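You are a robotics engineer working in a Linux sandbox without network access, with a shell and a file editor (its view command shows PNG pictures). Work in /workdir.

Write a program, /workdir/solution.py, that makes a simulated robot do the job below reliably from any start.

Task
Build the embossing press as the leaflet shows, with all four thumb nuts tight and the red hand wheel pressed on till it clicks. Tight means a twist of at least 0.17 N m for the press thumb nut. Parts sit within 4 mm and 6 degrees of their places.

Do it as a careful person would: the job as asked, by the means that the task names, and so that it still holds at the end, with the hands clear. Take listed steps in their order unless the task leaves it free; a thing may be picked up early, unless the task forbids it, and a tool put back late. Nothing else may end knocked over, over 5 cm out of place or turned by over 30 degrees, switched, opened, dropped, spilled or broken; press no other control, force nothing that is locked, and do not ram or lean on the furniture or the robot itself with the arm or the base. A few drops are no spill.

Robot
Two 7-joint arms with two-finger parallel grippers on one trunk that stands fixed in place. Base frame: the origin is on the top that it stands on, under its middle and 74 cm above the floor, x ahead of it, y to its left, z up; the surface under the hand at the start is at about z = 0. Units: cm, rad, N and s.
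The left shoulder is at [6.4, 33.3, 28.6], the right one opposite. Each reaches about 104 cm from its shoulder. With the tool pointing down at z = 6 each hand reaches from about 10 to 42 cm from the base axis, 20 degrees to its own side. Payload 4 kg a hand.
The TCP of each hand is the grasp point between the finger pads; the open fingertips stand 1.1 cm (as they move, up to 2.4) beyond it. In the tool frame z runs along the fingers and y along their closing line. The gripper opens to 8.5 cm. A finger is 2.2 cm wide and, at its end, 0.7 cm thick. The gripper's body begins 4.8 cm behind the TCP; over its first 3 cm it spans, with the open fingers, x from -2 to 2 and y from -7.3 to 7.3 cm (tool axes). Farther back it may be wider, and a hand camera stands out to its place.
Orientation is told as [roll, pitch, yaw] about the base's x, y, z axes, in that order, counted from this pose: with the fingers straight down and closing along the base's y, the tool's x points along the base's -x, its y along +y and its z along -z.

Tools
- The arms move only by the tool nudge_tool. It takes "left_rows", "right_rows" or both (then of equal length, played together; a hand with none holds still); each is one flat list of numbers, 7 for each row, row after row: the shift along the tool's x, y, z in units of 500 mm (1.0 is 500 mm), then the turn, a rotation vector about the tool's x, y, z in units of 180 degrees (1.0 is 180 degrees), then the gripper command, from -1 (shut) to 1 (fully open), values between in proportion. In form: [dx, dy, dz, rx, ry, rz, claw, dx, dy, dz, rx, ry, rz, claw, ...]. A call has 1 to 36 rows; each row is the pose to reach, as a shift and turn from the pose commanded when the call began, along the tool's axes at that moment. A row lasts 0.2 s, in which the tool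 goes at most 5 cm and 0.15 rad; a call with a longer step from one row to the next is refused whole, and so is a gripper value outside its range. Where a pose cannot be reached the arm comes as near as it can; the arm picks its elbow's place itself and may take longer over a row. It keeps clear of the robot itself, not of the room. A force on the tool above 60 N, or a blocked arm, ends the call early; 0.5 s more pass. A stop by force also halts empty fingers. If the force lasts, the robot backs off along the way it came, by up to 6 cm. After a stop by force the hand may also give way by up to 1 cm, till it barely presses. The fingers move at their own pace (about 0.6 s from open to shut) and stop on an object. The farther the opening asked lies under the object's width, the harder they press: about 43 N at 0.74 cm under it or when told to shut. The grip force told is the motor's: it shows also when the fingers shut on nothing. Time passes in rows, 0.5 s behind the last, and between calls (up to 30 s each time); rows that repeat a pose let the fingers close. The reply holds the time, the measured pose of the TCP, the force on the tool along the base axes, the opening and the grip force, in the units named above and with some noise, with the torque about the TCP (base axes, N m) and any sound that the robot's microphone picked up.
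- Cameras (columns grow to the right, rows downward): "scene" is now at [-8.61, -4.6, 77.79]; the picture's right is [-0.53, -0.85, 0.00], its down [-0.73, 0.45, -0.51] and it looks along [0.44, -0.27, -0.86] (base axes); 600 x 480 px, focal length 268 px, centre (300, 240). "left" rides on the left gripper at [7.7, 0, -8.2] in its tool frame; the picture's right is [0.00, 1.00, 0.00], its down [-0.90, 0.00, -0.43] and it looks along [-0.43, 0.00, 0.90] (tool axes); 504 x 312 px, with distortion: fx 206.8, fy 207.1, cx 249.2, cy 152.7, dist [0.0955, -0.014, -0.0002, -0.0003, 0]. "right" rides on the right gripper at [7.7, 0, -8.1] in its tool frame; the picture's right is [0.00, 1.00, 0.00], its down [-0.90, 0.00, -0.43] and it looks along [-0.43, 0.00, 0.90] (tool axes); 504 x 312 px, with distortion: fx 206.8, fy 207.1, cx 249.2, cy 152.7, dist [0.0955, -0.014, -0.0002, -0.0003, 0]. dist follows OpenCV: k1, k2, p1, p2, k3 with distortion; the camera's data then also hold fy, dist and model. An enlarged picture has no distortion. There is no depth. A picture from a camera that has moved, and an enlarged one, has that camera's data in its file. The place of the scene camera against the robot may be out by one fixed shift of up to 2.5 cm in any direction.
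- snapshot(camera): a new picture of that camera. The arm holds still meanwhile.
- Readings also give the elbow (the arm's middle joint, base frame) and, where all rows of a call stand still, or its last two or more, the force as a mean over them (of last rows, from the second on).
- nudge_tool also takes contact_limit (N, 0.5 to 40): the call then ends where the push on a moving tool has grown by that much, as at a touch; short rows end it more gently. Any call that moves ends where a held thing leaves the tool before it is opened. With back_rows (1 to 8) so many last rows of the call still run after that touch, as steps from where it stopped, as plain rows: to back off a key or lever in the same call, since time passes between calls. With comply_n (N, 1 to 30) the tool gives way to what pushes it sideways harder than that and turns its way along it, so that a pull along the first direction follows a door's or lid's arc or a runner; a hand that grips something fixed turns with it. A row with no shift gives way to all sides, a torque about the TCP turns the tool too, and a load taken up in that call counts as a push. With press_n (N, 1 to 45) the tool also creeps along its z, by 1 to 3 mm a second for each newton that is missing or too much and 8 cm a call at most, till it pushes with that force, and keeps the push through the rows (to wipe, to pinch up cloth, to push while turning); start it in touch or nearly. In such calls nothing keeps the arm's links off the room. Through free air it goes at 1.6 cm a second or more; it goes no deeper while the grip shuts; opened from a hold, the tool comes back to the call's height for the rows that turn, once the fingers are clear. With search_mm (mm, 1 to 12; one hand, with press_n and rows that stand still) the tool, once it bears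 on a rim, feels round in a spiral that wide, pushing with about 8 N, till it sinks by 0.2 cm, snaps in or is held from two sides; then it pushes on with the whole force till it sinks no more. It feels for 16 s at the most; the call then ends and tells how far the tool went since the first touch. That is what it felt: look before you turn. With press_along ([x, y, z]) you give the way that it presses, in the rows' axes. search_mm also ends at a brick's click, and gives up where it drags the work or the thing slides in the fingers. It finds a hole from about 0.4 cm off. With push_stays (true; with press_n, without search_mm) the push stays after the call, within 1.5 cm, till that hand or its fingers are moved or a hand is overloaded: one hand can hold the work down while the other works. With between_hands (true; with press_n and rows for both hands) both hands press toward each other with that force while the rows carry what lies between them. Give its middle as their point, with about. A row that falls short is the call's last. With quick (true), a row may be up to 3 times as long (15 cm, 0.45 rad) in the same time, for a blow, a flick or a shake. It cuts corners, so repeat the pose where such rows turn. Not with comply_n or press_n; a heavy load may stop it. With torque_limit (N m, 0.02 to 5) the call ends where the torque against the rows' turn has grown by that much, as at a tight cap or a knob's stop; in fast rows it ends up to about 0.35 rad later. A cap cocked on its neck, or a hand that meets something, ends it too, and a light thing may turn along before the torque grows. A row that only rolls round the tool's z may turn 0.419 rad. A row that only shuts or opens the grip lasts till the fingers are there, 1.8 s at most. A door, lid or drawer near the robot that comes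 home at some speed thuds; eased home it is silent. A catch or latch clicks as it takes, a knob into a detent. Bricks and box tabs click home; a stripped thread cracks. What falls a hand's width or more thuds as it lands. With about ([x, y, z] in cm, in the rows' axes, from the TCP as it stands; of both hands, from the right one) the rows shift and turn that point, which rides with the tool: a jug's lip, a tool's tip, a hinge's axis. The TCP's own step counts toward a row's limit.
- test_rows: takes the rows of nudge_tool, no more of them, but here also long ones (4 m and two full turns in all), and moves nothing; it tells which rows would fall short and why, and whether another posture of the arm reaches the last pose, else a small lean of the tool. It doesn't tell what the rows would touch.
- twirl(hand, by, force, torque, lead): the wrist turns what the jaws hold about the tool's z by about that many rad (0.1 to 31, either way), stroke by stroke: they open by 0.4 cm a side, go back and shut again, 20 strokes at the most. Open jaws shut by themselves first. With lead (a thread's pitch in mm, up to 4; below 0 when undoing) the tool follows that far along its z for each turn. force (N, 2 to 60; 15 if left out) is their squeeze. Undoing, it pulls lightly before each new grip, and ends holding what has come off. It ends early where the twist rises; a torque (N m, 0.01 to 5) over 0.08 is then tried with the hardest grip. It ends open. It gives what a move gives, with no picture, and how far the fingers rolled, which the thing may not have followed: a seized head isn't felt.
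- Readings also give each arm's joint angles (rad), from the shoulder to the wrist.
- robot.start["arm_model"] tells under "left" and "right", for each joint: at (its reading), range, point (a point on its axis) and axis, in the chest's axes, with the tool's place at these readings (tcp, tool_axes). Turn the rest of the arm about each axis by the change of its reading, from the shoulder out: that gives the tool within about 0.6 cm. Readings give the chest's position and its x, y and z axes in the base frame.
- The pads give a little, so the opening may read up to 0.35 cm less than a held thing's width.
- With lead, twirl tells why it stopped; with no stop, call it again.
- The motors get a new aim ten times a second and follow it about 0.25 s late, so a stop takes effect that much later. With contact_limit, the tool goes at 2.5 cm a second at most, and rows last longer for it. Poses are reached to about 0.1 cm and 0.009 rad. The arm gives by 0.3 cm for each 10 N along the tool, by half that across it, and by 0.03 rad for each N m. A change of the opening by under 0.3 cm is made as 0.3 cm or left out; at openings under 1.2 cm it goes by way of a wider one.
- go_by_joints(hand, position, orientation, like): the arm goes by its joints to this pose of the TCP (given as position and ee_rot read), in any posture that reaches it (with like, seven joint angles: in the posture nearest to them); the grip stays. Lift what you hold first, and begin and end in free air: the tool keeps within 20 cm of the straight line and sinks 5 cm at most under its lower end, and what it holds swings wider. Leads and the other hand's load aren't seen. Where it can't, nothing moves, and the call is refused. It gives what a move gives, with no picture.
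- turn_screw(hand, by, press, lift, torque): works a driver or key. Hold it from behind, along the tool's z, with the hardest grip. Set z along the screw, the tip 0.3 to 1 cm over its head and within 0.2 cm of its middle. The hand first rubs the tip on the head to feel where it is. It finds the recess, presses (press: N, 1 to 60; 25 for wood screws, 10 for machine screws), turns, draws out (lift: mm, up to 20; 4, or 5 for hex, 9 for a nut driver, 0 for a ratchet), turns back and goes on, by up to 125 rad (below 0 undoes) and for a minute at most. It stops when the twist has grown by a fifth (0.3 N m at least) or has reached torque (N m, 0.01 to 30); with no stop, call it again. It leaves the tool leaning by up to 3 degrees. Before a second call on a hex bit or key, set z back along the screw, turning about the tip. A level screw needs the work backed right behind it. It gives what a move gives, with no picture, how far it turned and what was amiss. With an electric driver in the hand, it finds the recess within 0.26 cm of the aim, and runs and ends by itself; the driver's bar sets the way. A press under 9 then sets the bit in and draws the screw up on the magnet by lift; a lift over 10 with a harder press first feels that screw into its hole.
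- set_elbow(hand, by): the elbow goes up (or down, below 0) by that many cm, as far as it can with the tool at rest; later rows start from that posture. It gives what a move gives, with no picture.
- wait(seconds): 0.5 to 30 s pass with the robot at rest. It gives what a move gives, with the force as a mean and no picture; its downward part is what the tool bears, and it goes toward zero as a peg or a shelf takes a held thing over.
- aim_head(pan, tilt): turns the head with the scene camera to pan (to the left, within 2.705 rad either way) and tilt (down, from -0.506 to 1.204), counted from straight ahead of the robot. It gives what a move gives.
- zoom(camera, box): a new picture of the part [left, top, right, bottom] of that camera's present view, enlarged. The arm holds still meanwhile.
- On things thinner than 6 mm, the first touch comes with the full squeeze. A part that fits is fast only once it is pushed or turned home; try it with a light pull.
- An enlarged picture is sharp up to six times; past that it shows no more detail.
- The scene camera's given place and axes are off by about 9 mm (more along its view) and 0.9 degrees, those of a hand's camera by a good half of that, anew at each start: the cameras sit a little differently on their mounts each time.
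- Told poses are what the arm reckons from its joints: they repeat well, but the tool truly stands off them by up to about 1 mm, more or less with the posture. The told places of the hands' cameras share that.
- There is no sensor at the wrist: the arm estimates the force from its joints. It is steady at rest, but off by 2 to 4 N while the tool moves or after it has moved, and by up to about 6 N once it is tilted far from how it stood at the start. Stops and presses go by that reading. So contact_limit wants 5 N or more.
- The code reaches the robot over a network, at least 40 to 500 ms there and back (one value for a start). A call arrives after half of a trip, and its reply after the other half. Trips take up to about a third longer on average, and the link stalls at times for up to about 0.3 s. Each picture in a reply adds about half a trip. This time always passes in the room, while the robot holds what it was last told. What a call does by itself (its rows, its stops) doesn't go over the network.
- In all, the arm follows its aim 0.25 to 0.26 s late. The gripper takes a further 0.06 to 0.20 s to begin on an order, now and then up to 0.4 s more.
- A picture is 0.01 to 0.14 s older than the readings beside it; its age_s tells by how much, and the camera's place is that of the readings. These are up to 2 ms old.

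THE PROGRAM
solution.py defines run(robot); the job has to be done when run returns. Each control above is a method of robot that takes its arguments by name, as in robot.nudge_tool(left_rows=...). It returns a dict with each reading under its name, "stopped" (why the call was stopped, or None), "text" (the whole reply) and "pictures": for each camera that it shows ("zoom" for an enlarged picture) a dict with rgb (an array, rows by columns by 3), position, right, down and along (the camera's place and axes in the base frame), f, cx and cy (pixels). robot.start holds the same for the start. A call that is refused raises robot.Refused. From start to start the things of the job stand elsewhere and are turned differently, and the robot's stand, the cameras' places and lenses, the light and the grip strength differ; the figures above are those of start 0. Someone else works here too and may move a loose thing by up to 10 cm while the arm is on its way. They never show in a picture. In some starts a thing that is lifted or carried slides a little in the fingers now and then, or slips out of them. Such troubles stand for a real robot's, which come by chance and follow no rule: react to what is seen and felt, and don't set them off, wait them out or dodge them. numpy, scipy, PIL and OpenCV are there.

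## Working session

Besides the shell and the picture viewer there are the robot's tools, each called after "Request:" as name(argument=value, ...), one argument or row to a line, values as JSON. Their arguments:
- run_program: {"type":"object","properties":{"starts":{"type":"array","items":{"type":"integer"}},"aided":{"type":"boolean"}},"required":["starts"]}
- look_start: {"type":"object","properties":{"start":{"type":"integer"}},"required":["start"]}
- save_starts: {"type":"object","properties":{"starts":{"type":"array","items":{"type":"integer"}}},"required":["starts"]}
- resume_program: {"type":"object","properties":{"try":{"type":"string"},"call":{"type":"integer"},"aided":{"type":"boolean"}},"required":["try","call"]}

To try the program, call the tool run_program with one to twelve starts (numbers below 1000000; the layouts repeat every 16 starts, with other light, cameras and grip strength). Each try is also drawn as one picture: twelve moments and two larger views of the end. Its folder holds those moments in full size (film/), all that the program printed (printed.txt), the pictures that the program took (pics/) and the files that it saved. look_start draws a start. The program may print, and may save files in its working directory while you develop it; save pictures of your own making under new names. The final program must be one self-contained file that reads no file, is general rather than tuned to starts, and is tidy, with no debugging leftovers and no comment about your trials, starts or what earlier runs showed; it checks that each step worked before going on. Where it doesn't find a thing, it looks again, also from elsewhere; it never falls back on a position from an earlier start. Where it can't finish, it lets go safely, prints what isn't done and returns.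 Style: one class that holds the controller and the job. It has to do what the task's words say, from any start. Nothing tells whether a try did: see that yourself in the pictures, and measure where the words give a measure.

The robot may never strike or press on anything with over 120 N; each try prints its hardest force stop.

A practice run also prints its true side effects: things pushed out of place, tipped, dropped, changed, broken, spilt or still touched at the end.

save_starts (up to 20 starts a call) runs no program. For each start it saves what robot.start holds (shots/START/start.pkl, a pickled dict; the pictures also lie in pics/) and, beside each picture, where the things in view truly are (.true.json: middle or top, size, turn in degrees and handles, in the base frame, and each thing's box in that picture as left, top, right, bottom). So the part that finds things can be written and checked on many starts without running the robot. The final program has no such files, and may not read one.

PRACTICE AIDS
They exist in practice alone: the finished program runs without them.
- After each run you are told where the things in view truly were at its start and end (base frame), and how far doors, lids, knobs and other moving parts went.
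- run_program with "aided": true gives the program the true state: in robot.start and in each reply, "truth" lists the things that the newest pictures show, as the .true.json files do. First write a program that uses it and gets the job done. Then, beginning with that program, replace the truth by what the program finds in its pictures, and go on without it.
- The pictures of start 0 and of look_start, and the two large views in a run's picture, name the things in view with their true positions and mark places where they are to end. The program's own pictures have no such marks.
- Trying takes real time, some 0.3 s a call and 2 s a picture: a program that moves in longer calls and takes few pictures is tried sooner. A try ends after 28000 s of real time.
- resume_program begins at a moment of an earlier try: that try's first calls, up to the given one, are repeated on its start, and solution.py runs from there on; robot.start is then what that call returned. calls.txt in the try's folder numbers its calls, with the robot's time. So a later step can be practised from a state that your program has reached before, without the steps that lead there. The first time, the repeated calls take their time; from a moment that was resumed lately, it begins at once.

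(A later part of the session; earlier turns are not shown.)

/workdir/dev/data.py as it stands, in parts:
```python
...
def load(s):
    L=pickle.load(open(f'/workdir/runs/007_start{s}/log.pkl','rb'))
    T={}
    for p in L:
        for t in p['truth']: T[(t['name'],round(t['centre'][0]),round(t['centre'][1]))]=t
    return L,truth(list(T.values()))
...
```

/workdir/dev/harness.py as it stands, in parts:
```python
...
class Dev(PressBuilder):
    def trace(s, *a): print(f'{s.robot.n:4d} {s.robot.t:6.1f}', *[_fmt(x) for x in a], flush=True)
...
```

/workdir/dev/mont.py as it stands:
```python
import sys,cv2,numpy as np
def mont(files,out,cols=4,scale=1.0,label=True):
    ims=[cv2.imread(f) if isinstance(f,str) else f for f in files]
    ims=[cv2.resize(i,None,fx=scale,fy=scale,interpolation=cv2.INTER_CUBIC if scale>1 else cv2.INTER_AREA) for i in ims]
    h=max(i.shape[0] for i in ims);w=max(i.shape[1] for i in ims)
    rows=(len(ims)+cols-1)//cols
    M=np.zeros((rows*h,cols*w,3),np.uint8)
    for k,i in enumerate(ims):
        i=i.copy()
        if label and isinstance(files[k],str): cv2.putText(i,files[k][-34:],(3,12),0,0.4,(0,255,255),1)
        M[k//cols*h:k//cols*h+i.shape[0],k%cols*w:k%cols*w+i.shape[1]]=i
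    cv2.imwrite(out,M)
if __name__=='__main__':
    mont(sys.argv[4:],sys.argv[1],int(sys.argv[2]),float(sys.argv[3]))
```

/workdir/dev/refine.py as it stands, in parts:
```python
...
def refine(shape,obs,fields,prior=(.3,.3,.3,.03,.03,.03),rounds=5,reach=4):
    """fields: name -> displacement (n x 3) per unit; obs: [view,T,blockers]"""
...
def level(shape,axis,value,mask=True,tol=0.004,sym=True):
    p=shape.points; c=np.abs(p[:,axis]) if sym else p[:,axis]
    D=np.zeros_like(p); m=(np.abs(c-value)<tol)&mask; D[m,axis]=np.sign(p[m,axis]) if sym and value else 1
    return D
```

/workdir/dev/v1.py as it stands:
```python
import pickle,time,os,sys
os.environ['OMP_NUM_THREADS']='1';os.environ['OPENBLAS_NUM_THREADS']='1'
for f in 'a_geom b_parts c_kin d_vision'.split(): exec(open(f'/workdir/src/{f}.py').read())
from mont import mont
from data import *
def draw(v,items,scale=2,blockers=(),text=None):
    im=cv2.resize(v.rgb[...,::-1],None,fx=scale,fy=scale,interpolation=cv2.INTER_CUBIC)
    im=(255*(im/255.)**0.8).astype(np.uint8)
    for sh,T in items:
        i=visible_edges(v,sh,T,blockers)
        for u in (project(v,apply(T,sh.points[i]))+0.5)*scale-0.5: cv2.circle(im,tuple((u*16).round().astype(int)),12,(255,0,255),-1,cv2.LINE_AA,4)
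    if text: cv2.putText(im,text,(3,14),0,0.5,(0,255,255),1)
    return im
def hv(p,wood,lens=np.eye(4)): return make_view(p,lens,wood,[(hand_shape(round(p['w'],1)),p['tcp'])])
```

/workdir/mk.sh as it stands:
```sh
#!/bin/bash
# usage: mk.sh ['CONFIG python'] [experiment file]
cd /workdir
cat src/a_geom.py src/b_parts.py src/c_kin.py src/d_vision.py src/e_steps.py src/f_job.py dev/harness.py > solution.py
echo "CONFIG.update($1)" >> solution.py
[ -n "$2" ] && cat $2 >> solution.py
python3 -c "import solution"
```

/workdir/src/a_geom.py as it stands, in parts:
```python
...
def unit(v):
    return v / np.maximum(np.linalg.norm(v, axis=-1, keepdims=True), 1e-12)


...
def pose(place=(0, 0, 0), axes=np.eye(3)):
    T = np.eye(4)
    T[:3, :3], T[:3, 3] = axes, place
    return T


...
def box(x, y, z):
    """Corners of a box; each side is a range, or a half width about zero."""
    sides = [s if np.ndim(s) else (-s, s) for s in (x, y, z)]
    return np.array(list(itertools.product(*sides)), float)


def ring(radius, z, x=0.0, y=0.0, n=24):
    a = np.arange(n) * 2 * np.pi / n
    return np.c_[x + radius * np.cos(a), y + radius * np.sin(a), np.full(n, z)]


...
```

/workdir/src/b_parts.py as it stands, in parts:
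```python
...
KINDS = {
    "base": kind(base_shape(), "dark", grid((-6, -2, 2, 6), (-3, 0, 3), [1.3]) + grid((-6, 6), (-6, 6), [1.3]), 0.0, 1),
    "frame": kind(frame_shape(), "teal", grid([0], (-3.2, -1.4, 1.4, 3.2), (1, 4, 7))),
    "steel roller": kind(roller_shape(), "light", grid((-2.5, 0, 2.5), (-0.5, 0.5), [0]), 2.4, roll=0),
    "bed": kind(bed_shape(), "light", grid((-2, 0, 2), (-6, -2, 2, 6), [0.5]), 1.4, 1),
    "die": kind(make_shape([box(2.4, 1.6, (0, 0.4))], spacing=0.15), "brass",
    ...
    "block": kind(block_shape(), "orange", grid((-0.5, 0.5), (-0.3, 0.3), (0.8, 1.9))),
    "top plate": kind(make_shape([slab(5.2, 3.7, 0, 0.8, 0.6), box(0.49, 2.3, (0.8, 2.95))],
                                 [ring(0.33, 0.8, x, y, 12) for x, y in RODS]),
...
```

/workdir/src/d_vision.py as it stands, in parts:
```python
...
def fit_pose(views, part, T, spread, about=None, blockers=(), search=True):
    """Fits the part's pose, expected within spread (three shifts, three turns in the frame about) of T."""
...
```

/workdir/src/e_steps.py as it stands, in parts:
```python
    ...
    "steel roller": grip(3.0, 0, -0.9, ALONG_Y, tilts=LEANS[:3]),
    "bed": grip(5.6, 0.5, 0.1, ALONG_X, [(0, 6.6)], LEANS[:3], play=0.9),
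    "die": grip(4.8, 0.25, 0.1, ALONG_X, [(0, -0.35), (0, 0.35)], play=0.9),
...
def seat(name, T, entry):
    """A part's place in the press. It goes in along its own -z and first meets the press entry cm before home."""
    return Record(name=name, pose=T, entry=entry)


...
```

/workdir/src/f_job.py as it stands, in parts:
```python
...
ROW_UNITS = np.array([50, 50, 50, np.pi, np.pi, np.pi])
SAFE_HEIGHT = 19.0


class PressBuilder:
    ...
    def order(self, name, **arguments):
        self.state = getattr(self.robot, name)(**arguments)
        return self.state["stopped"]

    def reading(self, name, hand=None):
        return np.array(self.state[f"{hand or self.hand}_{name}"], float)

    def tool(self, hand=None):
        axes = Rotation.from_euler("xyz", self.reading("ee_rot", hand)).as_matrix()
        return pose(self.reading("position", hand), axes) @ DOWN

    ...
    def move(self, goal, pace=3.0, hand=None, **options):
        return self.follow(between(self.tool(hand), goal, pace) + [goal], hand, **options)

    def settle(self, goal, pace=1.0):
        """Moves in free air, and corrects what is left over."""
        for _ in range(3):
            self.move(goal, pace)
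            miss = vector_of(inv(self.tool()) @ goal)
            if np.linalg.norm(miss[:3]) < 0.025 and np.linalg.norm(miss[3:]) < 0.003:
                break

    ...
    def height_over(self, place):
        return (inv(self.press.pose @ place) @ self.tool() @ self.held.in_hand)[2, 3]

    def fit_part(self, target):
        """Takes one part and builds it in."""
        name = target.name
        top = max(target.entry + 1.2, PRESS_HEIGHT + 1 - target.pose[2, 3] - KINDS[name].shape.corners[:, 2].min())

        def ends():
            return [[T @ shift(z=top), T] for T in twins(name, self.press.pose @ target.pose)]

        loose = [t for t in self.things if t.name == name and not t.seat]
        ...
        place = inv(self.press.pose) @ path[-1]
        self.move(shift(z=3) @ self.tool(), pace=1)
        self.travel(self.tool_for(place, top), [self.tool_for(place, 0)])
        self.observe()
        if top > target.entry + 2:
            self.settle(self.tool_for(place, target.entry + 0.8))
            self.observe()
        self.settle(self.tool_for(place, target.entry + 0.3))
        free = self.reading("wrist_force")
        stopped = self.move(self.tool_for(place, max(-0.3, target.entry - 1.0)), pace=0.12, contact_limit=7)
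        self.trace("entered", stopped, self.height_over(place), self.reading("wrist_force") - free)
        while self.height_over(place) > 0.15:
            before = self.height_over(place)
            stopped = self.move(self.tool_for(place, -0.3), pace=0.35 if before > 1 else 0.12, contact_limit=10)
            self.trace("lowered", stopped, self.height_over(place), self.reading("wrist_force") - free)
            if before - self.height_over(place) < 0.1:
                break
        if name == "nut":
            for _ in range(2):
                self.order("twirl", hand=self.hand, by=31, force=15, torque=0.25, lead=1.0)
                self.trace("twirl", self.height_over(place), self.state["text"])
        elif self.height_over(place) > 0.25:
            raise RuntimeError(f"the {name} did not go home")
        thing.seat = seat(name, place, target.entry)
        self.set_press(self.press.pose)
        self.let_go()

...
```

View /workdir/dev/m.png

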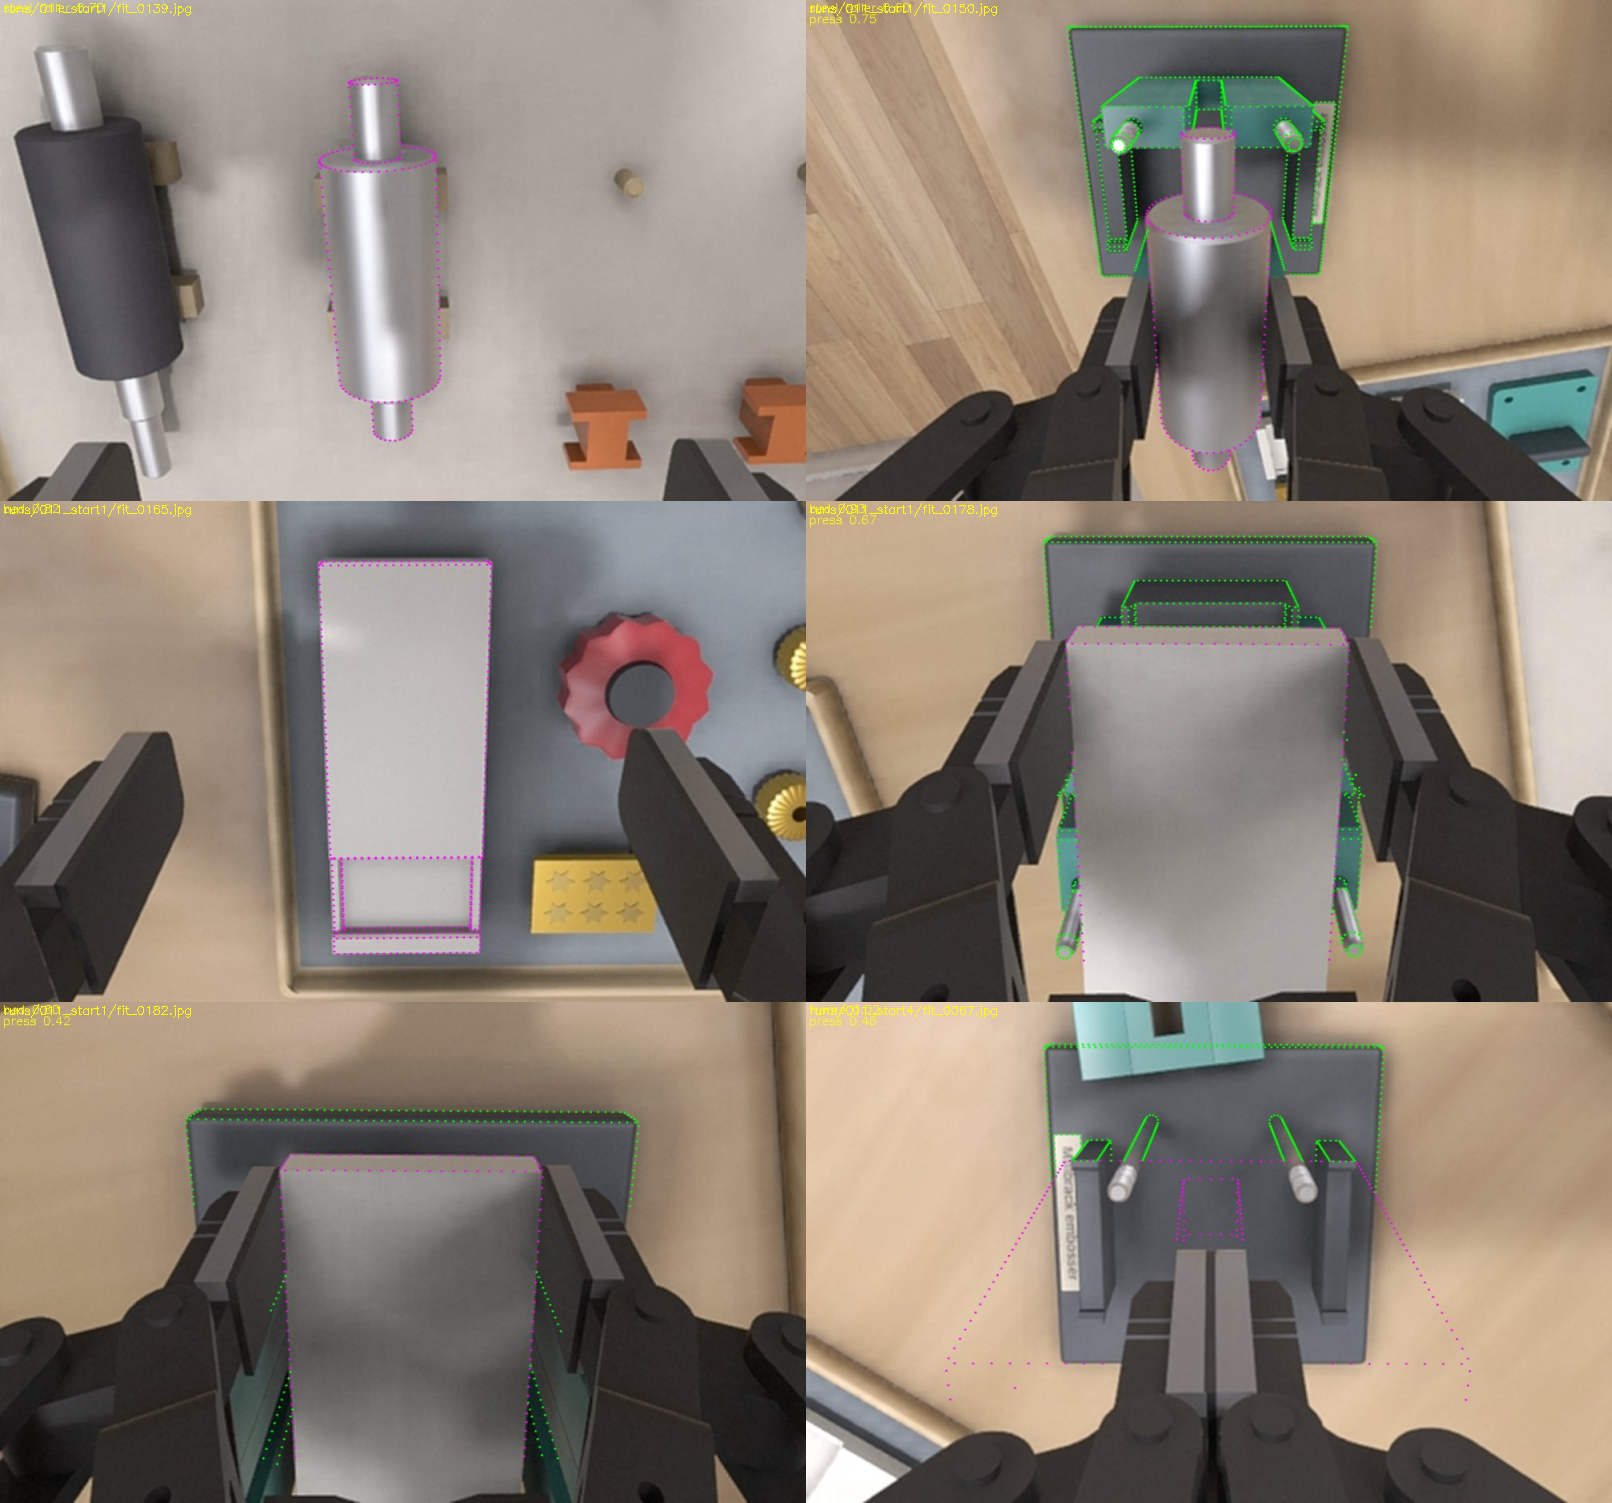

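```bash
cd /workdir; python3 - <<'E'
import json,glob
t=json.load(open(glob.glob('shots/1/pics/*scene*.true.json')[0])); t=t if isinstance(t,list) else t['things']
seen=set()
for x in t:
    if x['name'] not in seen: print(x); seen.add(x['name'])
E
cd dev; rm close.pkl; python3 t3.py none; cat > r2.py <<'E'
from refine import *
D=pickle.load(open('close.pkl','rb'))
def obs_for(k,extra=()):
    o=[]
    for s,n,p,wood,lens,P,bl in D:
        if n!=k: continue
        v=hv(p,wood,lens); bl=[(KINDS[n].shape,T) for n,T in bl]
        o.append((v,fit_pose([v],KINDS[k],P,(.3,.3,0,0,0,.03*(KINDS[k].repeats>0)),blockers=bl).pose,bl))
    return o
def levels(sh,axis,sym=True):
    c=np.abs(sh.points[:,axis]) if sym else sh.points[:,axis]
    vals,cnt=np.unique(c[np.abs(sh.along[:,axis])<1e-6].round(3),return_counts=True)
    return {f"{'xyz'[axis]}{v}":level(sh,axis,v,sym=sym) for v,n in zip(vals,cnt) if n>=6}
def radial(sh,ax,r,mask=True):
    p=sh.points.copy(); p[:,ax]=0; d=np.linalg.norm(p,axis=1); return unit(p)*((np.abs(d-r)<0.02*r+0.005)&mask)[:,None]
pr=(.2,.2,.04,.002,.002,.02)
for k in sys.argv[1:]:
    sh=KINDS[k].shape; print(k)
    if k=='bed': F={**levels(sh,0),**levels(sh,1,False),**levels(sh,2,False)}
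    elif 'roller' in k: F={**levels(sh,0,k[0]=='s'),**{f'r{r}':radial(sh,0,r) for r in (1.5,.6,.45)}}
    elif k=='nut': F={**levels(sh,2,False),**{f'r{r}':radial(sh,2,r) for r in (1.155,.328)}}
    elif k=='wheel': F={**levels(sh,2,False),**{f'r{r}':radial(sh,2,r) for r in (2.5,1.14)}}
    else: F={**levels(sh,0),**levels(sh,1),**levels(sh,2,False)}
    refine(sh,obs_for(k),F,pr)
E
python3 r2.py bed die frame block "steel roller" "drive roller" "top plate" nut wheel
```

```text
{'name': 'embossing press base', 'centre': [24.5, -36.4, 6.3], 'size': [14.4, 14.0, 12.6], 'yaw': 22.0, 'tilt': 0, 'foot_top_z': [0.0, 12.6], 'box': [241, 207, 305, 274]}
{'name': 'teal side frame', 'centre': [21.6, -72.8, 5.0], 'size': [1.4, 7.2, 8.8], 'yaw': 91.0, 'tilt': 0, 'foot_top_z': [0.6, 9.4]}
{'name': 'orange pressure block', 'centre': [18.9, -59.8, 1.7], 'size': [2.1, 2.2, 2.2], 'yaw': 91.0, 'tilt': 0, 'foot_top_z': [0.6, 2.8], 'box': [338, 199, 348, 209]}
{'name': 'steel roller', 'centre': [31.0, -65.1, 2.4], 'size': [3.0, 3.0, 10.4], 'yaw': 107.0, 'tilt': 90, 'foot_top_z': [0.9, 3.9], 'box': [311, 163, 334, 184]}
{'name': 'black drive roller', 'centre': [38.5, -64.9, 2.4], 'size': [3.0, 3.0, 12.6], 'yaw': -99.0, 'tilt': 90, 'foot_top_z': [0.9, 3.9], 'box': [291, 151, 318, 174]}
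{'name': 'white press bed', 'centre': [28.9, -16.5, 1.9], 'size': [5.6, 15.0, 1.0], 'yaw': 89.0, 'tilt': 0, 'foot_top_z': [1.4, 2.4], 'box': [181, 256, 237, 309]}
{'name': 'brass star die', 'centre': [34.5, -9.3, 1.6], 'size': [4.8, 3.2, 0.4], 'yaw': 89.0, 'tilt': 0, 'foot_top_z': [1.4, 1.9], 'box': [160, 277, 184, 299]}
{'name': 'teal top plate', 'centre': [14.9, -13.0, 2.1], 'size': [10.4, 7.4, 3.0], 'yaw': 89.0, 'tilt': 0, 'foot_top_z': [0.6, 3.6], 'box': [209, 304, 262, 357]}
{'name': 'press thumb nut', 'centre': [13.6, -1.7, 1.3], 'size': [2.4, 2.4, 1.4], 'yaw': 89.0, 'tilt': 0, 'foot_top_z': [0.6, 2.0], 'box': [195, 366, 207, 378]}
{'name': 'red hand wheel', 'centre': [26.0, -8.5, 1.7], 'size': [5.2, 5.2, 2.2], 'yaw': 89.0, 'tilt': 0, 'foot_top_z': [0.6, 2.8], 'box': [178, 301, 201, 323]}
{'name': 'press bed tray', 'centre': [24.5, -9.7, 0.8], 'size': [24.0, 30.0, 1.6], 'yaw': 89.0, 'tilt': 0, 'foot_top_z': [0.0, 1.6], 'box': [120, 246, 277, 400]}
0.00012135505676269531
bed
median |res| 0.14 mean pose step [-0.004 -0.011  0.    -0.     0.     0.   ]
  x2.45                  +0.026 +- 0.014
  x2.8                   +0.018 +- 0.010
  y-7.5                  +0.011 +- 0.061
  y-6.8                  +0.061 +- 0.060
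  y-6.68                 -0.040 +- 0.060
  y-3.42                 +0.030 +- 0.057
  y-3.3                  -0.062 +- 0.057
  y7.5                   +0.031 +- 0.063
  z0.0                   +0.040 +- 0.075
  z0.6                   -0.180 +- 0.075
  z0.72                  +0.040 +- 0.070
  z0.88                  +0.022 +- 0.079
  z1.0                   +0.032 +- 0.069
die
median |res| 0.12 mean pose step [-0.02  -0.004  0.    -0.    -0.     0.   ]
  x2.4                   +0.024 +- 0.018
  y1.6                   +0.017 +- 0.012
  z0.0                   +0.048 +- 0.157
  z0.4                   -0.005 +- 0.153
frame
median |res| 0.24 mean pose step [ 0.    -0.001 -0.001 -0.    -0.     0.   ]
  x0.7                   +0.002 +- 0.003
  y0.625                 -0.010 +- 0.006
  y0.82                  -0.006 +- 0.007
  y3.6                   -0.004 +- 0.010
  z0.0                   +0.033 +- 0.083
  z1.3                   +0.008 +- 0.088
  z8.6                   -0.000 +- 0.065
  z8.8                   -0.006 +- 0.043
block
median |res| 0.19 mean pose step [ 0.002 -0.003  0.    -0.    -0.    -0.001]
  x0.74                  -0.003 +- 0.005
  x1.05                  -0.005 +- 0.006
  y0.6                   -0.003 +- 0.005
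  y1.1                   +0.005 +- 0.008
  z0.0                   +0.104 +- 0.118
  z1.1                   -0.053 +- 0.115
  z2.2                   -0.013 +- 0.106
steel roller
median |res| 0.27 mean pose step [-0.001 -0.002  0.    -0.    -0.     0.   ]
  x3.23                  -0.002 +- 0.010
  x5.12                  -0.001 +- 0.016
  r1.5                   +0.007 +- 0.006
  r0.6                   +0.006 +- 0.008
  r0.45                  +0.000 +- 0.300
drive roller
median |res| 0.18 mean pose step [ 0.007 -0.001  0.    -0.     0.    -0.   ]
  x-5.12                 +0.034 +- 0.073
  x-3.23                 -0.015 +- 0.071
  x3.23                  +0.075 +- 0.071
  x5.12                  +0.002 +- 0.072
  x7.32                  -0.005 +- 0.074
  r1.5                   -0.004 +- 0.006
  r0.6                   +0.006 +- 0.008
  r0.45                  +0.007 +- 0.010
top plate
median |res| 0.17 mean pose step [ 0.005  0.012  0.003 -0.    -0.     0.   ]
  x0.49                  -0.017 +- 0.006
  x4.6                   +0.000 +- 0.300
  x4.83                  -0.004 +- 0.293
  x5.024                 +0.012 +- 0.207
  x5.154                 +0.000 +- 0.300
  x5.2                   -0.009 +- 0.009
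  y2.3                   +0.035 +- 0.012
  y3.1                   -0.054 +- 0.260
  y3.33                  +0.000 +- 0.300
  y3.524                 +0.010 +- 0.231
  y3.654                 -0.020 +- 0.102
  y3.7                   -0.000 +- 0.006
  z0.0                   +0.779 +- 0.098
  z0.8                   +0.113 +- 0.034
  z2.95                  -0.036 +- 0.044
nut
median |res| 0.6 mean pose step [-0.001 -0.001  0.    -0.     0.     0.   ]
  z0.0                   +0.000 +- 0.300
  z0.4                   +0.136 +- 0.149
  z1.4                   -0.044 +- 0.141
  r1.155                 +0.009 +- 0.008
  r0.328                 -0.003 +- 0.005
wheel
median |res| 1.14 mean pose step [-0.006 -0.005 -0.     0.    -0.    -0.   ]
  z0.0                   +0.000 +- 0.300
  z0.7                   -0.001 +- 0.146
  z1.8                   -0.070 +- 0.135
  z2.2                   -0.012 +- 0.132
  r2.5                   +0.009 +- 0.017
  r1.14                  -0.008 +- 0.008
```

```bash
cd /workdir; python3 - <<'E'
s=open('src/f_job.py').read()
a=s.index('        free = self.reading("wrist_force")'); b=s.index('        if name == "nut":')
s=s[:a]+'''        home = self.lower(place, target.entry, 1.4 if name == "nut" else 0.15)
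'''+s[b:]
s=s.replace("        elif self.height_over(place) > 0.25:","        elif not home:")
s=s.replace('''    def fit_part(self, target):''','''    def lower(self, place, entry, home):
        """Lowers the held part into its seat. Where it catches, it taps round for the way. Tells if it got home."""
        axes = (self.press.pose @ place)[:3, :3]
        caught, taps, last = np.inf, iter(()), np.zeros(2)
        while True:
            height = self.height_over(place)
            careful = height > entry - 0.5 or height < 1.2 or height > caught - 0.3
            depth = min(0.9, height + 0.3) if careful else height - 0.6
            stopped = self.glide(-depth * axes[:, 2], pace=0.12 if careful else 0.35, contact_limit=7 if careful else 10)
            height = self.height_over(place)
            self.trace("lower", stopped, height, last)
            if height < (home if stopped else -0.1):
                return True
            if not stopped:
                continue
            if height < caught - 0.3:
                caught, taps, last = height, iter(TAPS), np.zeros(2)
            tap = next(taps, None)
            if tap is None:
                return False
            self.glide(0.15 * axes[:, 2], pace=0.15)
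            self.glide(axes[:, :2] @ (tap - last))
            last = tap

    def fit_part(self, target):''')
s=s.replace('''    def settle(self''','''    def glide(self, way, **options):
        return self.move(pose(way) @ self.tool(), **options)

    def settle(self''')
s=s.replace('''        self.state = getattr(self.robot, name)(**arguments)
''','''        self.state = getattr(self.robot, name)(**arguments)
        if self.held and "left the tool" in self.state["text"] and self.held.name != "base":
            self.trace("DROP", self.held.name, self.tool()[:3, 3])
            raise RuntimeError("dropped")
''')
s=s.replace("SAFE_HEIGHT = 19.0","SAFE_HEIGHT = 19.0\nTAPS = np.r_[ring(0.07, 0, n=6)[[0, 3, 1, 4, 2, 5]], ring(0.15, 0, n=10), ring(0.24, 0, n=12)][:, :2]")
open('src/f_job.py','w').write(s)
s=open('src/e_steps.py').read()
s=s.replace("[(0, 6.6)]","[(0, 6.9)]")
open('src/e_steps.py','w').write(s)
s=open('src/b_parts.py').read()
s=s.replace("box(0.49, 2.3, (0.8, 2.95))","box(0.48, 2.32, (0.8, 2.95))")
open('src/b_parts.py','w').write(s)
E
./mk.sh "resume='/workdir/runs/011_start1/state_0161.pkl',keep=True,textlen=600"
```

```text
(no output)
```

Request:
resume_program(
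  try="011_start1",
  call=161,
)

```text
start 1: the program ran to its end; ended at 1420 s after 378 calls; force stops 0; side effects: ep wheel is still touched; ep wheel does not stay where it was left; ep block0 does not stay where it was left; ep side0 does not stay where it was left; ep nut1 does not stay where it was left; ep bridge does not stay where it was left; picture: runs/012_start1/film.png
truly, at the start (base frame, cm): embossing press base middle [24.5, -36.4, 6.3], turned 22.0 degrees; teal side frame middle [21.6, -72.8, 5.0], turned 91.0 degrees; orange pressure block middle [18.9, -59.8, 1.7], turned 91.0 degrees; teal side frame middle [21.5, -67.3, 5.0], turned 91.0 degrees; orange pressure block middle [24.4, -59.7, 1.7], turned 91.0 degrees; steel roller middle [31.0, -65.1, 2.4], turned 107.0 degrees; black drive roller middle [38.5, -64.9, 2.4], turned -99.0 degrees; white press bed middle [28.9, -16.5, 1.9], turned 89.0 degrees; brass star die middle [34.5, -9.3, 1.6], turned 89.0 degrees; teal top plate middle [14.9, -13.0, 2.1], turned 89.0 degrees; press thumb nut middle [13.6, -1.7, 1.3], turned 89.0 degrees; press thumb nut middle [19.4, -1.8, 1.3], turned 89.0 degrees; press thumb nut middle [25.2, -1.9, 1.3], turned 89.0 degrees; press thumb nut middle [31.0, -1.9, 1.3], turned 89.0 degrees; red hand wheel middle [26.0, -8.5, 1.7], turned 89.0 degrees; press bed tray middle [24.5, -9.7, 0.8], turned 89.0 degrees
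truly, at the end (base frame, cm): embossing press base middle [35.5, -39.1, 6.6], turned -102.0 degrees; teal side frame middle [34.6, -43.2, 6.3], turned 78.0 degrees; orange pressure block middle [34.7, -43.0, 9.6], turned 78.0 degrees; teal side frame middle [36.3, -35.1, 5.9], turned 78.0 degrees; orange pressure block middle [36.4, -34.9, 9.0], turned 78.0 degrees; steel roller middle [35.5, -39.1, 3.6], turned -178.0 degrees; black drive roller middle [35.3, -40.1, 7.7], turned -176.0 degrees; white press bed middle [35.3, -39.1, 5.6], turned -102.0 degrees; brass star die middle [30.3, -38.0, 5.8], turned 78.0 degrees; teal top plate middle [35.5, -38.8, 12.0], turned 78.0 degrees; press thumb nut middle [38.9, -35.4, 11.9], turned 28.0 degrees; press thumb nut middle [32.1, -42.3, 12.2], turned 66.0 degrees; press thumb nut middle [37.2, -43.4, 12.2], turned -173.0 degrees; press thumb nut middle [33.8, -34.3, 11.9], turned -163.0 degrees; red hand wheel middle [34.0, -45.8, 8.2], turned -105.0 degrees; press roller tray middle [30.6, -59.4, 0.9], turned 87.0 degrees
 0.034  0.    -0.    -0.007]
   # 462 nudge_tool | row 4: CONTACT
 462 1325.1 lower row 4: CONTACT 1.858 [0. 0.]
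   # 465 nudge_tool | row 7: CONTACT
 465 1329.0 lower row 7: CONTACT 1.682 [0.07 0.  ]
   # 468 nudge_tool | row 5: CONTACT
 468 1332.5 lower row 5: CONTACT 1.644 [-0.07  0.  ]
   # 471 nudge_tool | row 5: CONTACT
 471 1336.2 lower row 5: CONTACT 1.590 [0.035 0.061]
   # 474 nudge_tool | row 6: CONTACT
 474 1340.1 lower row 6: CONTACT 1.421 [-0.035 -0.061]
   # 477 nudge_tool | row 6: CONTACT
 477 1343.7 lower row 6: CONTACT 1.285 [0.07 0.  ]
   # 480 nudge_tool | row 7: CONTACT
 480 1347.6 lower row 7: CONTACT 1.137 [-0.07  0.  ]
   # 483 nudge_tool | row 7: CONTACT
 483 1351.7 lower row 7: CONTACT 1.061 [0.035 0.061]
   # 486 nudge_tool | row 5: CONTACT
 486 1355.2 lower row 5: CONTACT 0.911 [0.07 0.  ]
   # 489 nudge_tool | row 5: CONTACT
 489 1358.8 lower row 5: CONTACT 0.873 [-0.07  0.  ]
   # 492 nudge_tool | row 5: CONTACT
 492 1362.3 lower row 5: CONTACT 0.785 [0.035 0.061]
   # 495 nudge_tool | row 6: CONTACT
 495 1366.0 lower row 6: CONTACT 0.777 [-0.035 -0.061]
   # 498 nudge_tool | row 6: CONTACT
 498 1369.9 lower row 6: CONTACT 0.672 [-0.035  0.061]
   # 501 nudge_tool | row 6: CONTACT
 501 1373.6 lower row 6: CONTACT 0.568 [0.07 0.  ]
   # 504 nudge_tool | row 6: CONTACT
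 504 1377.2 lower row 6: CONTACT 0.453 [-0.07  0.  ]
   # 507 nudge_tool | row 6: CONTACT
 507 1380.9 lower row 6: CONTACT 0.477 [0.035 0.061]
   # 510 nudge_tool | row 6: CONTACT
 510 1384.5 lower row 6: CONTACT 0.374 [-0.035 -0.061]
   # 513 nudge_tool | row 6: CONTACT
 513 1388.2 lower row 6: CONTACT 0.356 [-0.035  0.061]
   # 516 nudge_tool | row 6: CONTACT
 516 1391.8 lower row 6: CONTACT 0.339 [0.07 0.  ]
   # 519 nudge_tool | row 5: CONTACT
 519 1395.4 lower row 5: CONTACT 0.355 [-0.07  0.  ]
   # 522 nudge_tool | row 5: CONTACT
 522 1399.0 lower row 5: CONTACT 0.373 [0.035 0.061]
   # 525 nudge_tool | row 5: CONTACT
 525 1402.5 lower row 5: CONTACT 0.351 [-0.035 -0.061]
   # 528 nudge_tool | row 5: CONTACT
 528 1406.0 lower row 5: CONTACT 0.355 [-0.035  0.061]
   # 531 nudge_tool | row 6: CONTACT
 531 1409.7 lower row 6: CONTACT 0.228 [ 0.035 -0.061]
   # 534 nudge_tool | row 6: CONTACT
 534 1413.3 lower row 6: CONTACT 0.171 [0.15 0.  ]
   # 537 nudge_tool | row 6: CONTACT
 537 1417.0 lower row 6: CONTACT 0.119 [0.121 0.088]
   # 539 nudge_tool | stops so far: 1 / row 3: the arm was blocked (hand on something outside)
 539 1419.7 === checkpoint end cpu 21
```

```bash
cd /workdir; grep -v "nudge_tool | row .*CONTACT" runs/012_start1/printed.txt | head -150 | cut -c1-420 | grep -v "^left_\|^right_\|^chest\|^head\|^time" | head -110
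```

```text
 161    0.0 === checkpoint bed cpu 2
 161    0.0 plan bed 1.423
 165  321.4 recheck bed 0.813 [ 0.099 -0.078  0.    -0.    -0.    -0.   ]
 173  333.2 grip None 5.62 [ 0.002  0.04  -0.039 -0.003  0.001 -0.003]
 178  344.9 observe 0.932 [ 0.173  0.028 -0.046 -0.001 -0.002  0.002] 0.857 [-0.032  0.006 -0.029 -0.001  0.     0.004]
 182  350.1 observe 0.772 [-0.006  0.004  0.002 -0.001 -0.002  0.001] 0.863 [-0.019 -0.07  -0.013 -0.    -0.    -0.   ]
 186  355.8 lower None 0.107 [0. 0.]
 187  357.4 lower row 4: CONTACT 0.117 [0. 0.]
 189  359.7 === checkpoint die cpu 4
 189  359.7 plan die 2.892
 193  365.5 recheck die 0.971 [-0.025  0.073  0.     0.    -0.     0.008]
 201  376.6 grip None 4.79 [-0.012  0.023 -0.049 -0.002  0.    -0.001]
 206  385.6 observe 0.818 [ 0.043  0.015 -0.008 -0.    -0.009  0.   ] 0.855 [ 0.019  0.128  0.043  0.    -0.    -0.001]
 210  390.6 observe 0.883 [ 0.024 -0.002 -0.017 -0.    -0.002  0.   ] 0.749 [ 0.017 -0.012  0.     0.001 -0.    -0.001]
 214  395.8 lower row 6: CONTACT 0.356 [0. 0.]
 217  399.4 lower row 4: CONTACT 0.366 [0.07 0.  ]
 220  403.0 lower row 4: CONTACT 0.366 [-0.07  0.  ]
 223  407.3 lower row 8: CONTACT -0.015 [0.035 0.061]
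 225  409.6 === checkpoint drive roller cpu 6
 225  409.6 plan drive roller 0.051
 229  419.9 recheck drive roller 0.613 [-0.026  0.074 -0.    -0.     0.     0.026]
 237  430.9 grip None 2.95 [-0.05   0.007  0.01  -0.002  0.002 -0.001]
 242  447.1 observe 0.863 [ 0.058  0.019 -0.019  0.    -0.016  0.   ] 0.868 [ 0.025 -0.01  -0.     0.     0.     0.   ]
 246  451.4 observe 0.871 [ 0.001  0.     0.    -0.    -0.002 -0.   ] 0.880 [ 0.012 -0.031 -0.015  0.     0.001  0.001]
 250  457.2 lower None 2.868 [0. 0.]
 251  459.4 lower None 0.598 [0. 0.]
 252  461.7 lower row 9: CONTACT 0.088 [0. 0.]
 254  463.8 === checkpoint block cpu 8
 254  463.8 plan block 0.199
 258  474.2 recheck block 0.843 [ 0.009  0.033 -0.    -0.    -0.     0.009]
 266  485.1 grip None 2.09 [ 0.027 -0.033  0.028 -0.004 -0.001 -0.008]
 271  492.6 observe 0.776 [-0.009 -0.017 -0.007  0.     0.    -0.   ] 0.875 [-0.079  0.018  0.014 -0.    -0.    -0.001]
 275  496.8 observe 0.812 [-0.04   0.006  0.053  0.    -0.009  0.   ] 0.831 [ 0.017 -0.014 -0.02  -0.    -0.     0.001]
 279  502.6 lower None 1.687 [0. 0.]
 280  504.2 lower None 0.597 [0. 0.]
 281  506.5 lower None -0.083 [0. 0.]
 282  507.7 lower None -0.113 [0. 0.]
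 284  510.3 === checkpoint block cpu 10
 284  510.3 plan block 0.199
 288  516.3 recheck block 0.849 [-0.03   0.005 -0.    -0.     0.     0.011]
 296  527.2 grip None 2.09 [ 0.029  0.028 -0.034 -0.004  0.008  0.004]
 301  534.2 observe 0.848 [-0.036  0.007  0.016 -0.     0.001  0.   ] 0.831 [ 0.004  0.027  0.021  0.     0.    -0.004]
 304  537.3 observe 0.845 [-0.028  0.004  0.034 -0.    -0.006  0.   ] 0.791 [ 0.008 -0.046  0.008  0.     0.    -0.001]
 308  543.1 lower None 1.729 [0. 0.]
 309  544.7 lower None 0.608 [0. 0.]
 310  547.1 lower None -0.092 [0. 0.]
 311  548.3 lower None -0.101 [0. 0.]
 313  551.0 === checkpoint top plate cpu 12
 313  551.0 plan top plate 1.424
 317  556.4 recheck top plate 0.943 [ 0.018  0.033  0.     0.    -0.     0.001]
 325  567.1 grip None 1.01 [ 0.057  0.02  -0.03  -0.    -0.003  0.004]
 330  574.1 observe 0.835 [ 0.058  0.021 -0.038 -0.001 -0.004  0.002] 0.803 [ 0.023  0.063 -0.003  0.    -0.     0.004]
 334  580.2 lower None 1.761 [0. 0.]
 335  581.8 lower None 0.571 [0. 0.]
 336  584.4 lower row 9: CONTACT -0.050 [0. 0.]
 338  586.7 === checkpoint nut cpu 13
 338  586.7 plan nut 0.048
 341  595.5 recheck nut 0.719 [-0.106 -0.077  0.    -0.    -0.    -0.   ]
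 349  606.0 grip None 2.41 [ 0.016  0.022  0.059  0.002  0.002 -0.002]
 354  622.4 observe 0.850 [-0.017  0.02   0.055 -0.     0.002  0.   ] 0.847 [-0.028 -0.084 -0.009  0.001 -0.    -0.001]
 358  628.5 lower None 0.971 [0. 0.]
 359  630.3 lower row 6: CONTACT 0.511 [0. 0.]
   # 360 twirl | fingers rolled: 15.184 / strokes: 6
 360  693.0 twirl 0.271 time: 693.0
fingers rolled: 15.184
strokes: 6
   # 361 twirl | fingers rolled: 15.708 / strokes: 6
 361  763.5 twirl 0.061 time: 763.5
fingers rolled: 15.708
strokes: 6
 363  765.5 === checkpoint nut cpu 15
 363  765.5 plan nut 0.000
 366  782.6 recheck nut 0.596 [-0.067 -0.061  0.     0.    -0.     0.   ]
 374  793.3 grip None 2.41 [-0.038 -0.022 -0.061 -0.004 -0.003 -0.002]
 379  801.5 observe 0.836 [-0.004 -0.002  0.068  0.     0.001 -0.   ] 0.835 [-0.034  0.007 -0.02   0.    -0.001  0.004]
 383  807.5 lower None 1.058 [0. 0.]
 384  809.4 lower row 7: CONTACT 0.488 [0. 0.]
   # 385 twirl | fingers rolled: 17.977 / strokes: 6
 385  872.2 twirl 0.238 time: 872.2
fingers rolled: 17.977
strokes: 6
   # 386 twirl | fingers rolled: 16.232 / strokes: 6
 386  943.5 twirl -0.112 time: 943.5
```

View /workdir/runs/012_start1/film.png

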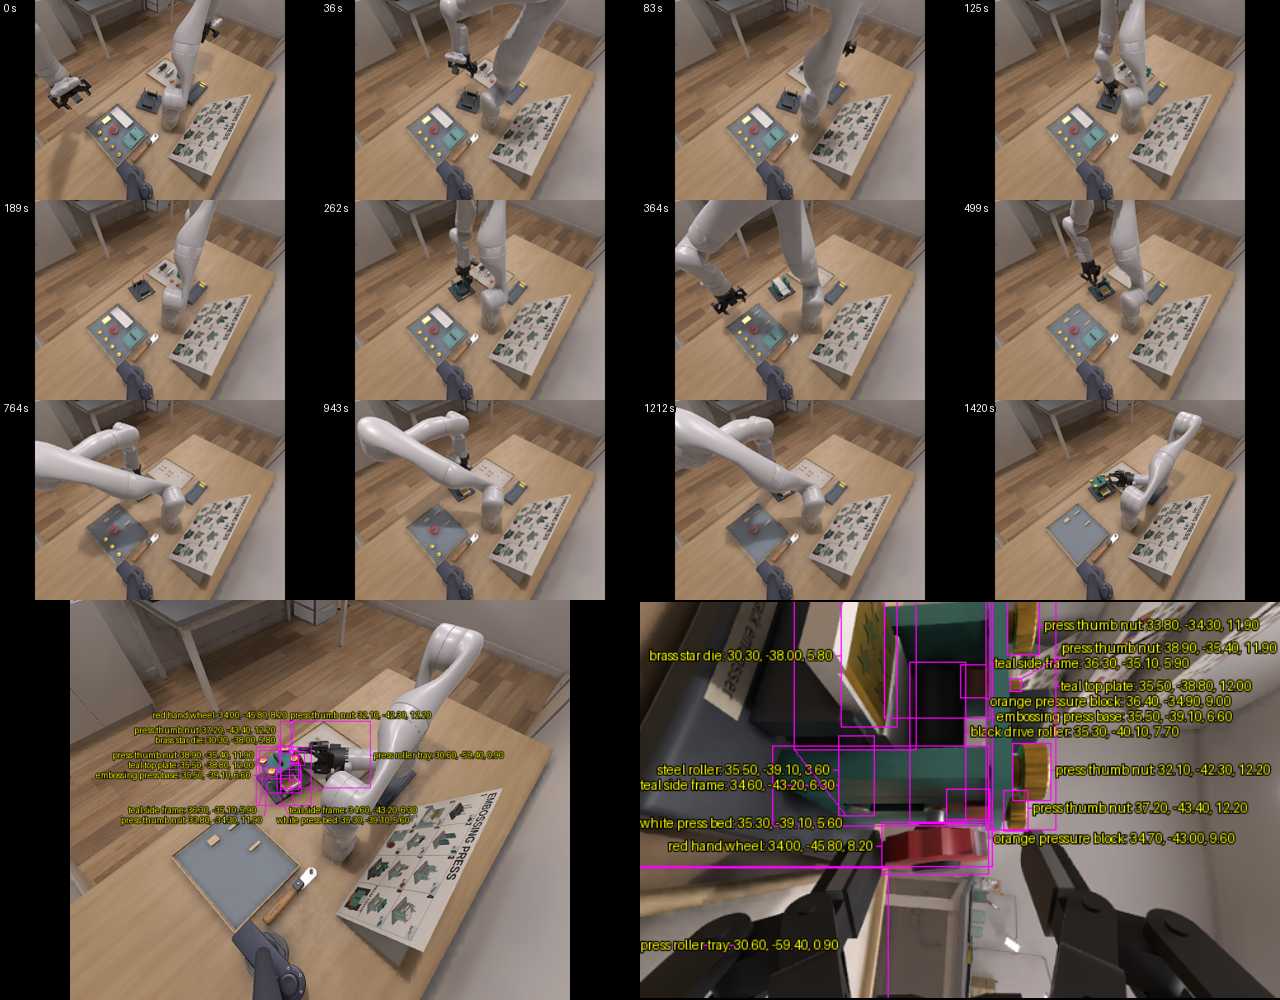

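```bash
cd /workdir; grep -v "nudge_tool | row .*CONTACT" runs/012_start1/printed.txt | cut -c1-420 | grep -v "^left_\|^right_\|^chest\|^head\|^time" | sed -n 110,170p; grep -A22 "360  693" runs/012_start1/printed.txt | grep right_; python3 dev/mont.py dev/m.png 2 0.8 runs/012_start1/fit_0{206,210,275,330,354,379}.jpg
```

```text
fingers rolled: 15.01
strokes: 6
   # 436 twirl | fingers rolled: 15.708 / strokes: 6
 436 1281.8 twirl 0.052 time: 1281.8
fingers rolled: 15.708
strokes: 6
 438 1284.0 === checkpoint wheel cpu 19
 438 1284.0 plan wheel 2.929
 441 1294.0 recheck wheel 0.450 [-0.04   0.047 -0.    -0.    -0.    -0.   ]
 449 1305.2 grip None 5.18 [-0.012 -0.024 -0.122  0.003 -0.002  0.008]
 454 1315.6 observe 0.419 [ 0.004  0.009 -0.111 -0.     0.019  0.   ] 0.848 [-0.047  0.087  0.136  0.    -0.001  0.001]
 458 1320.0 observe 0.546 [ 0.008  0.01   0.101  0.    -0.013 -0.   ] 0.732 [-0.001  0.031  0.034  0.    -0.    -0.007]
 462 1325.1 lower row 4: CONTACT 1.858 [0. 0.]
 465 1329.0 lower row 7: CONTACT 1.682 [0.07 0.  ]
 468 1332.5 lower row 5: CONTACT 1.644 [-0.07  0.  ]
 471 1336.2 lower row 5: CONTACT 1.590 [0.035 0.061]
 474 1340.1 lower row 6: CONTACT 1.421 [-0.035 -0.061]
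 477 1343.7 lower row 6: CONTACT 1.285 [0.07 0.  ]
 480 1347.6 lower row 7: CONTACT 1.137 [-0.07  0.  ]
 483 1351.7 lower row 7: CONTACT 1.061 [0.035 0.061]
 486 1355.2 lower row 5: CONTACT 0.911 [0.07 0.  ]
 489 1358.8 lower row 5: CONTACT 0.873 [-0.07  0.  ]
 492 1362.3 lower row 5: CONTACT 0.785 [0.035 0.061]
 495 1366.0 lower row 6: CONTACT 0.777 [-0.035 -0.061]
 498 1369.9 lower row 6: CONTACT 0.672 [-0.035  0.061]
 501 1373.6 lower row 6: CONTACT 0.568 [0.07 0.  ]
 504 1377.2 lower row 6: CONTACT 0.453 [-0.07  0.  ]
 507 1380.9 lower row 6: CONTACT 0.477 [0.035 0.061]
 510 1384.5 lower row 6: CONTACT 0.374 [-0.035 -0.061]
 513 1388.2 lower row 6: CONTACT 0.356 [-0.035  0.061]
 516 1391.8 lower row 6: CONTACT 0.339 [0.07 0.  ]
 519 1395.4 lower row 5: CONTACT 0.355 [-0.07  0.  ]
 522 1399.0 lower row 5: CONTACT 0.373 [0.035 0.061]
 525 1402.5 lower row 5: CONTACT 0.351 [-0.035 -0.061]
 528 1406.0 lower row 5: CONTACT 0.355 [-0.035  0.061]
 531 1409.7 lower row 6: CONTACT 0.228 [ 0.035 -0.061]
 534 1413.3 lower row 6: CONTACT 0.171 [0.15 0.  ]
 537 1417.0 lower row 6: CONTACT 0.119 [0.121 0.088]
   # 539 nudge_tool | stops so far: 1 / row 3: the arm was blocked (hand on something outside)
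 539 1419.7 === checkpoint end cpu 21
right_position: [33.68, -34.81, 14.04]
right_ee_rot: [-0.002, -0.005, -1.255]
right_wrist_force: [0.9, -0.9, -0.8]
right_mean force: [0.83, -0.92, -0.77]
right_ft_torque: [0.36, 0.11, -0.26]
right_grip_width: 3.6
right_gripper_force: 0.0
right_joint angles: [0.983, 0.946, 1.848, 2.307, -0.929, 1.335, -3.06]
right_elbow: [26.31, -5.08, 52.69]
```

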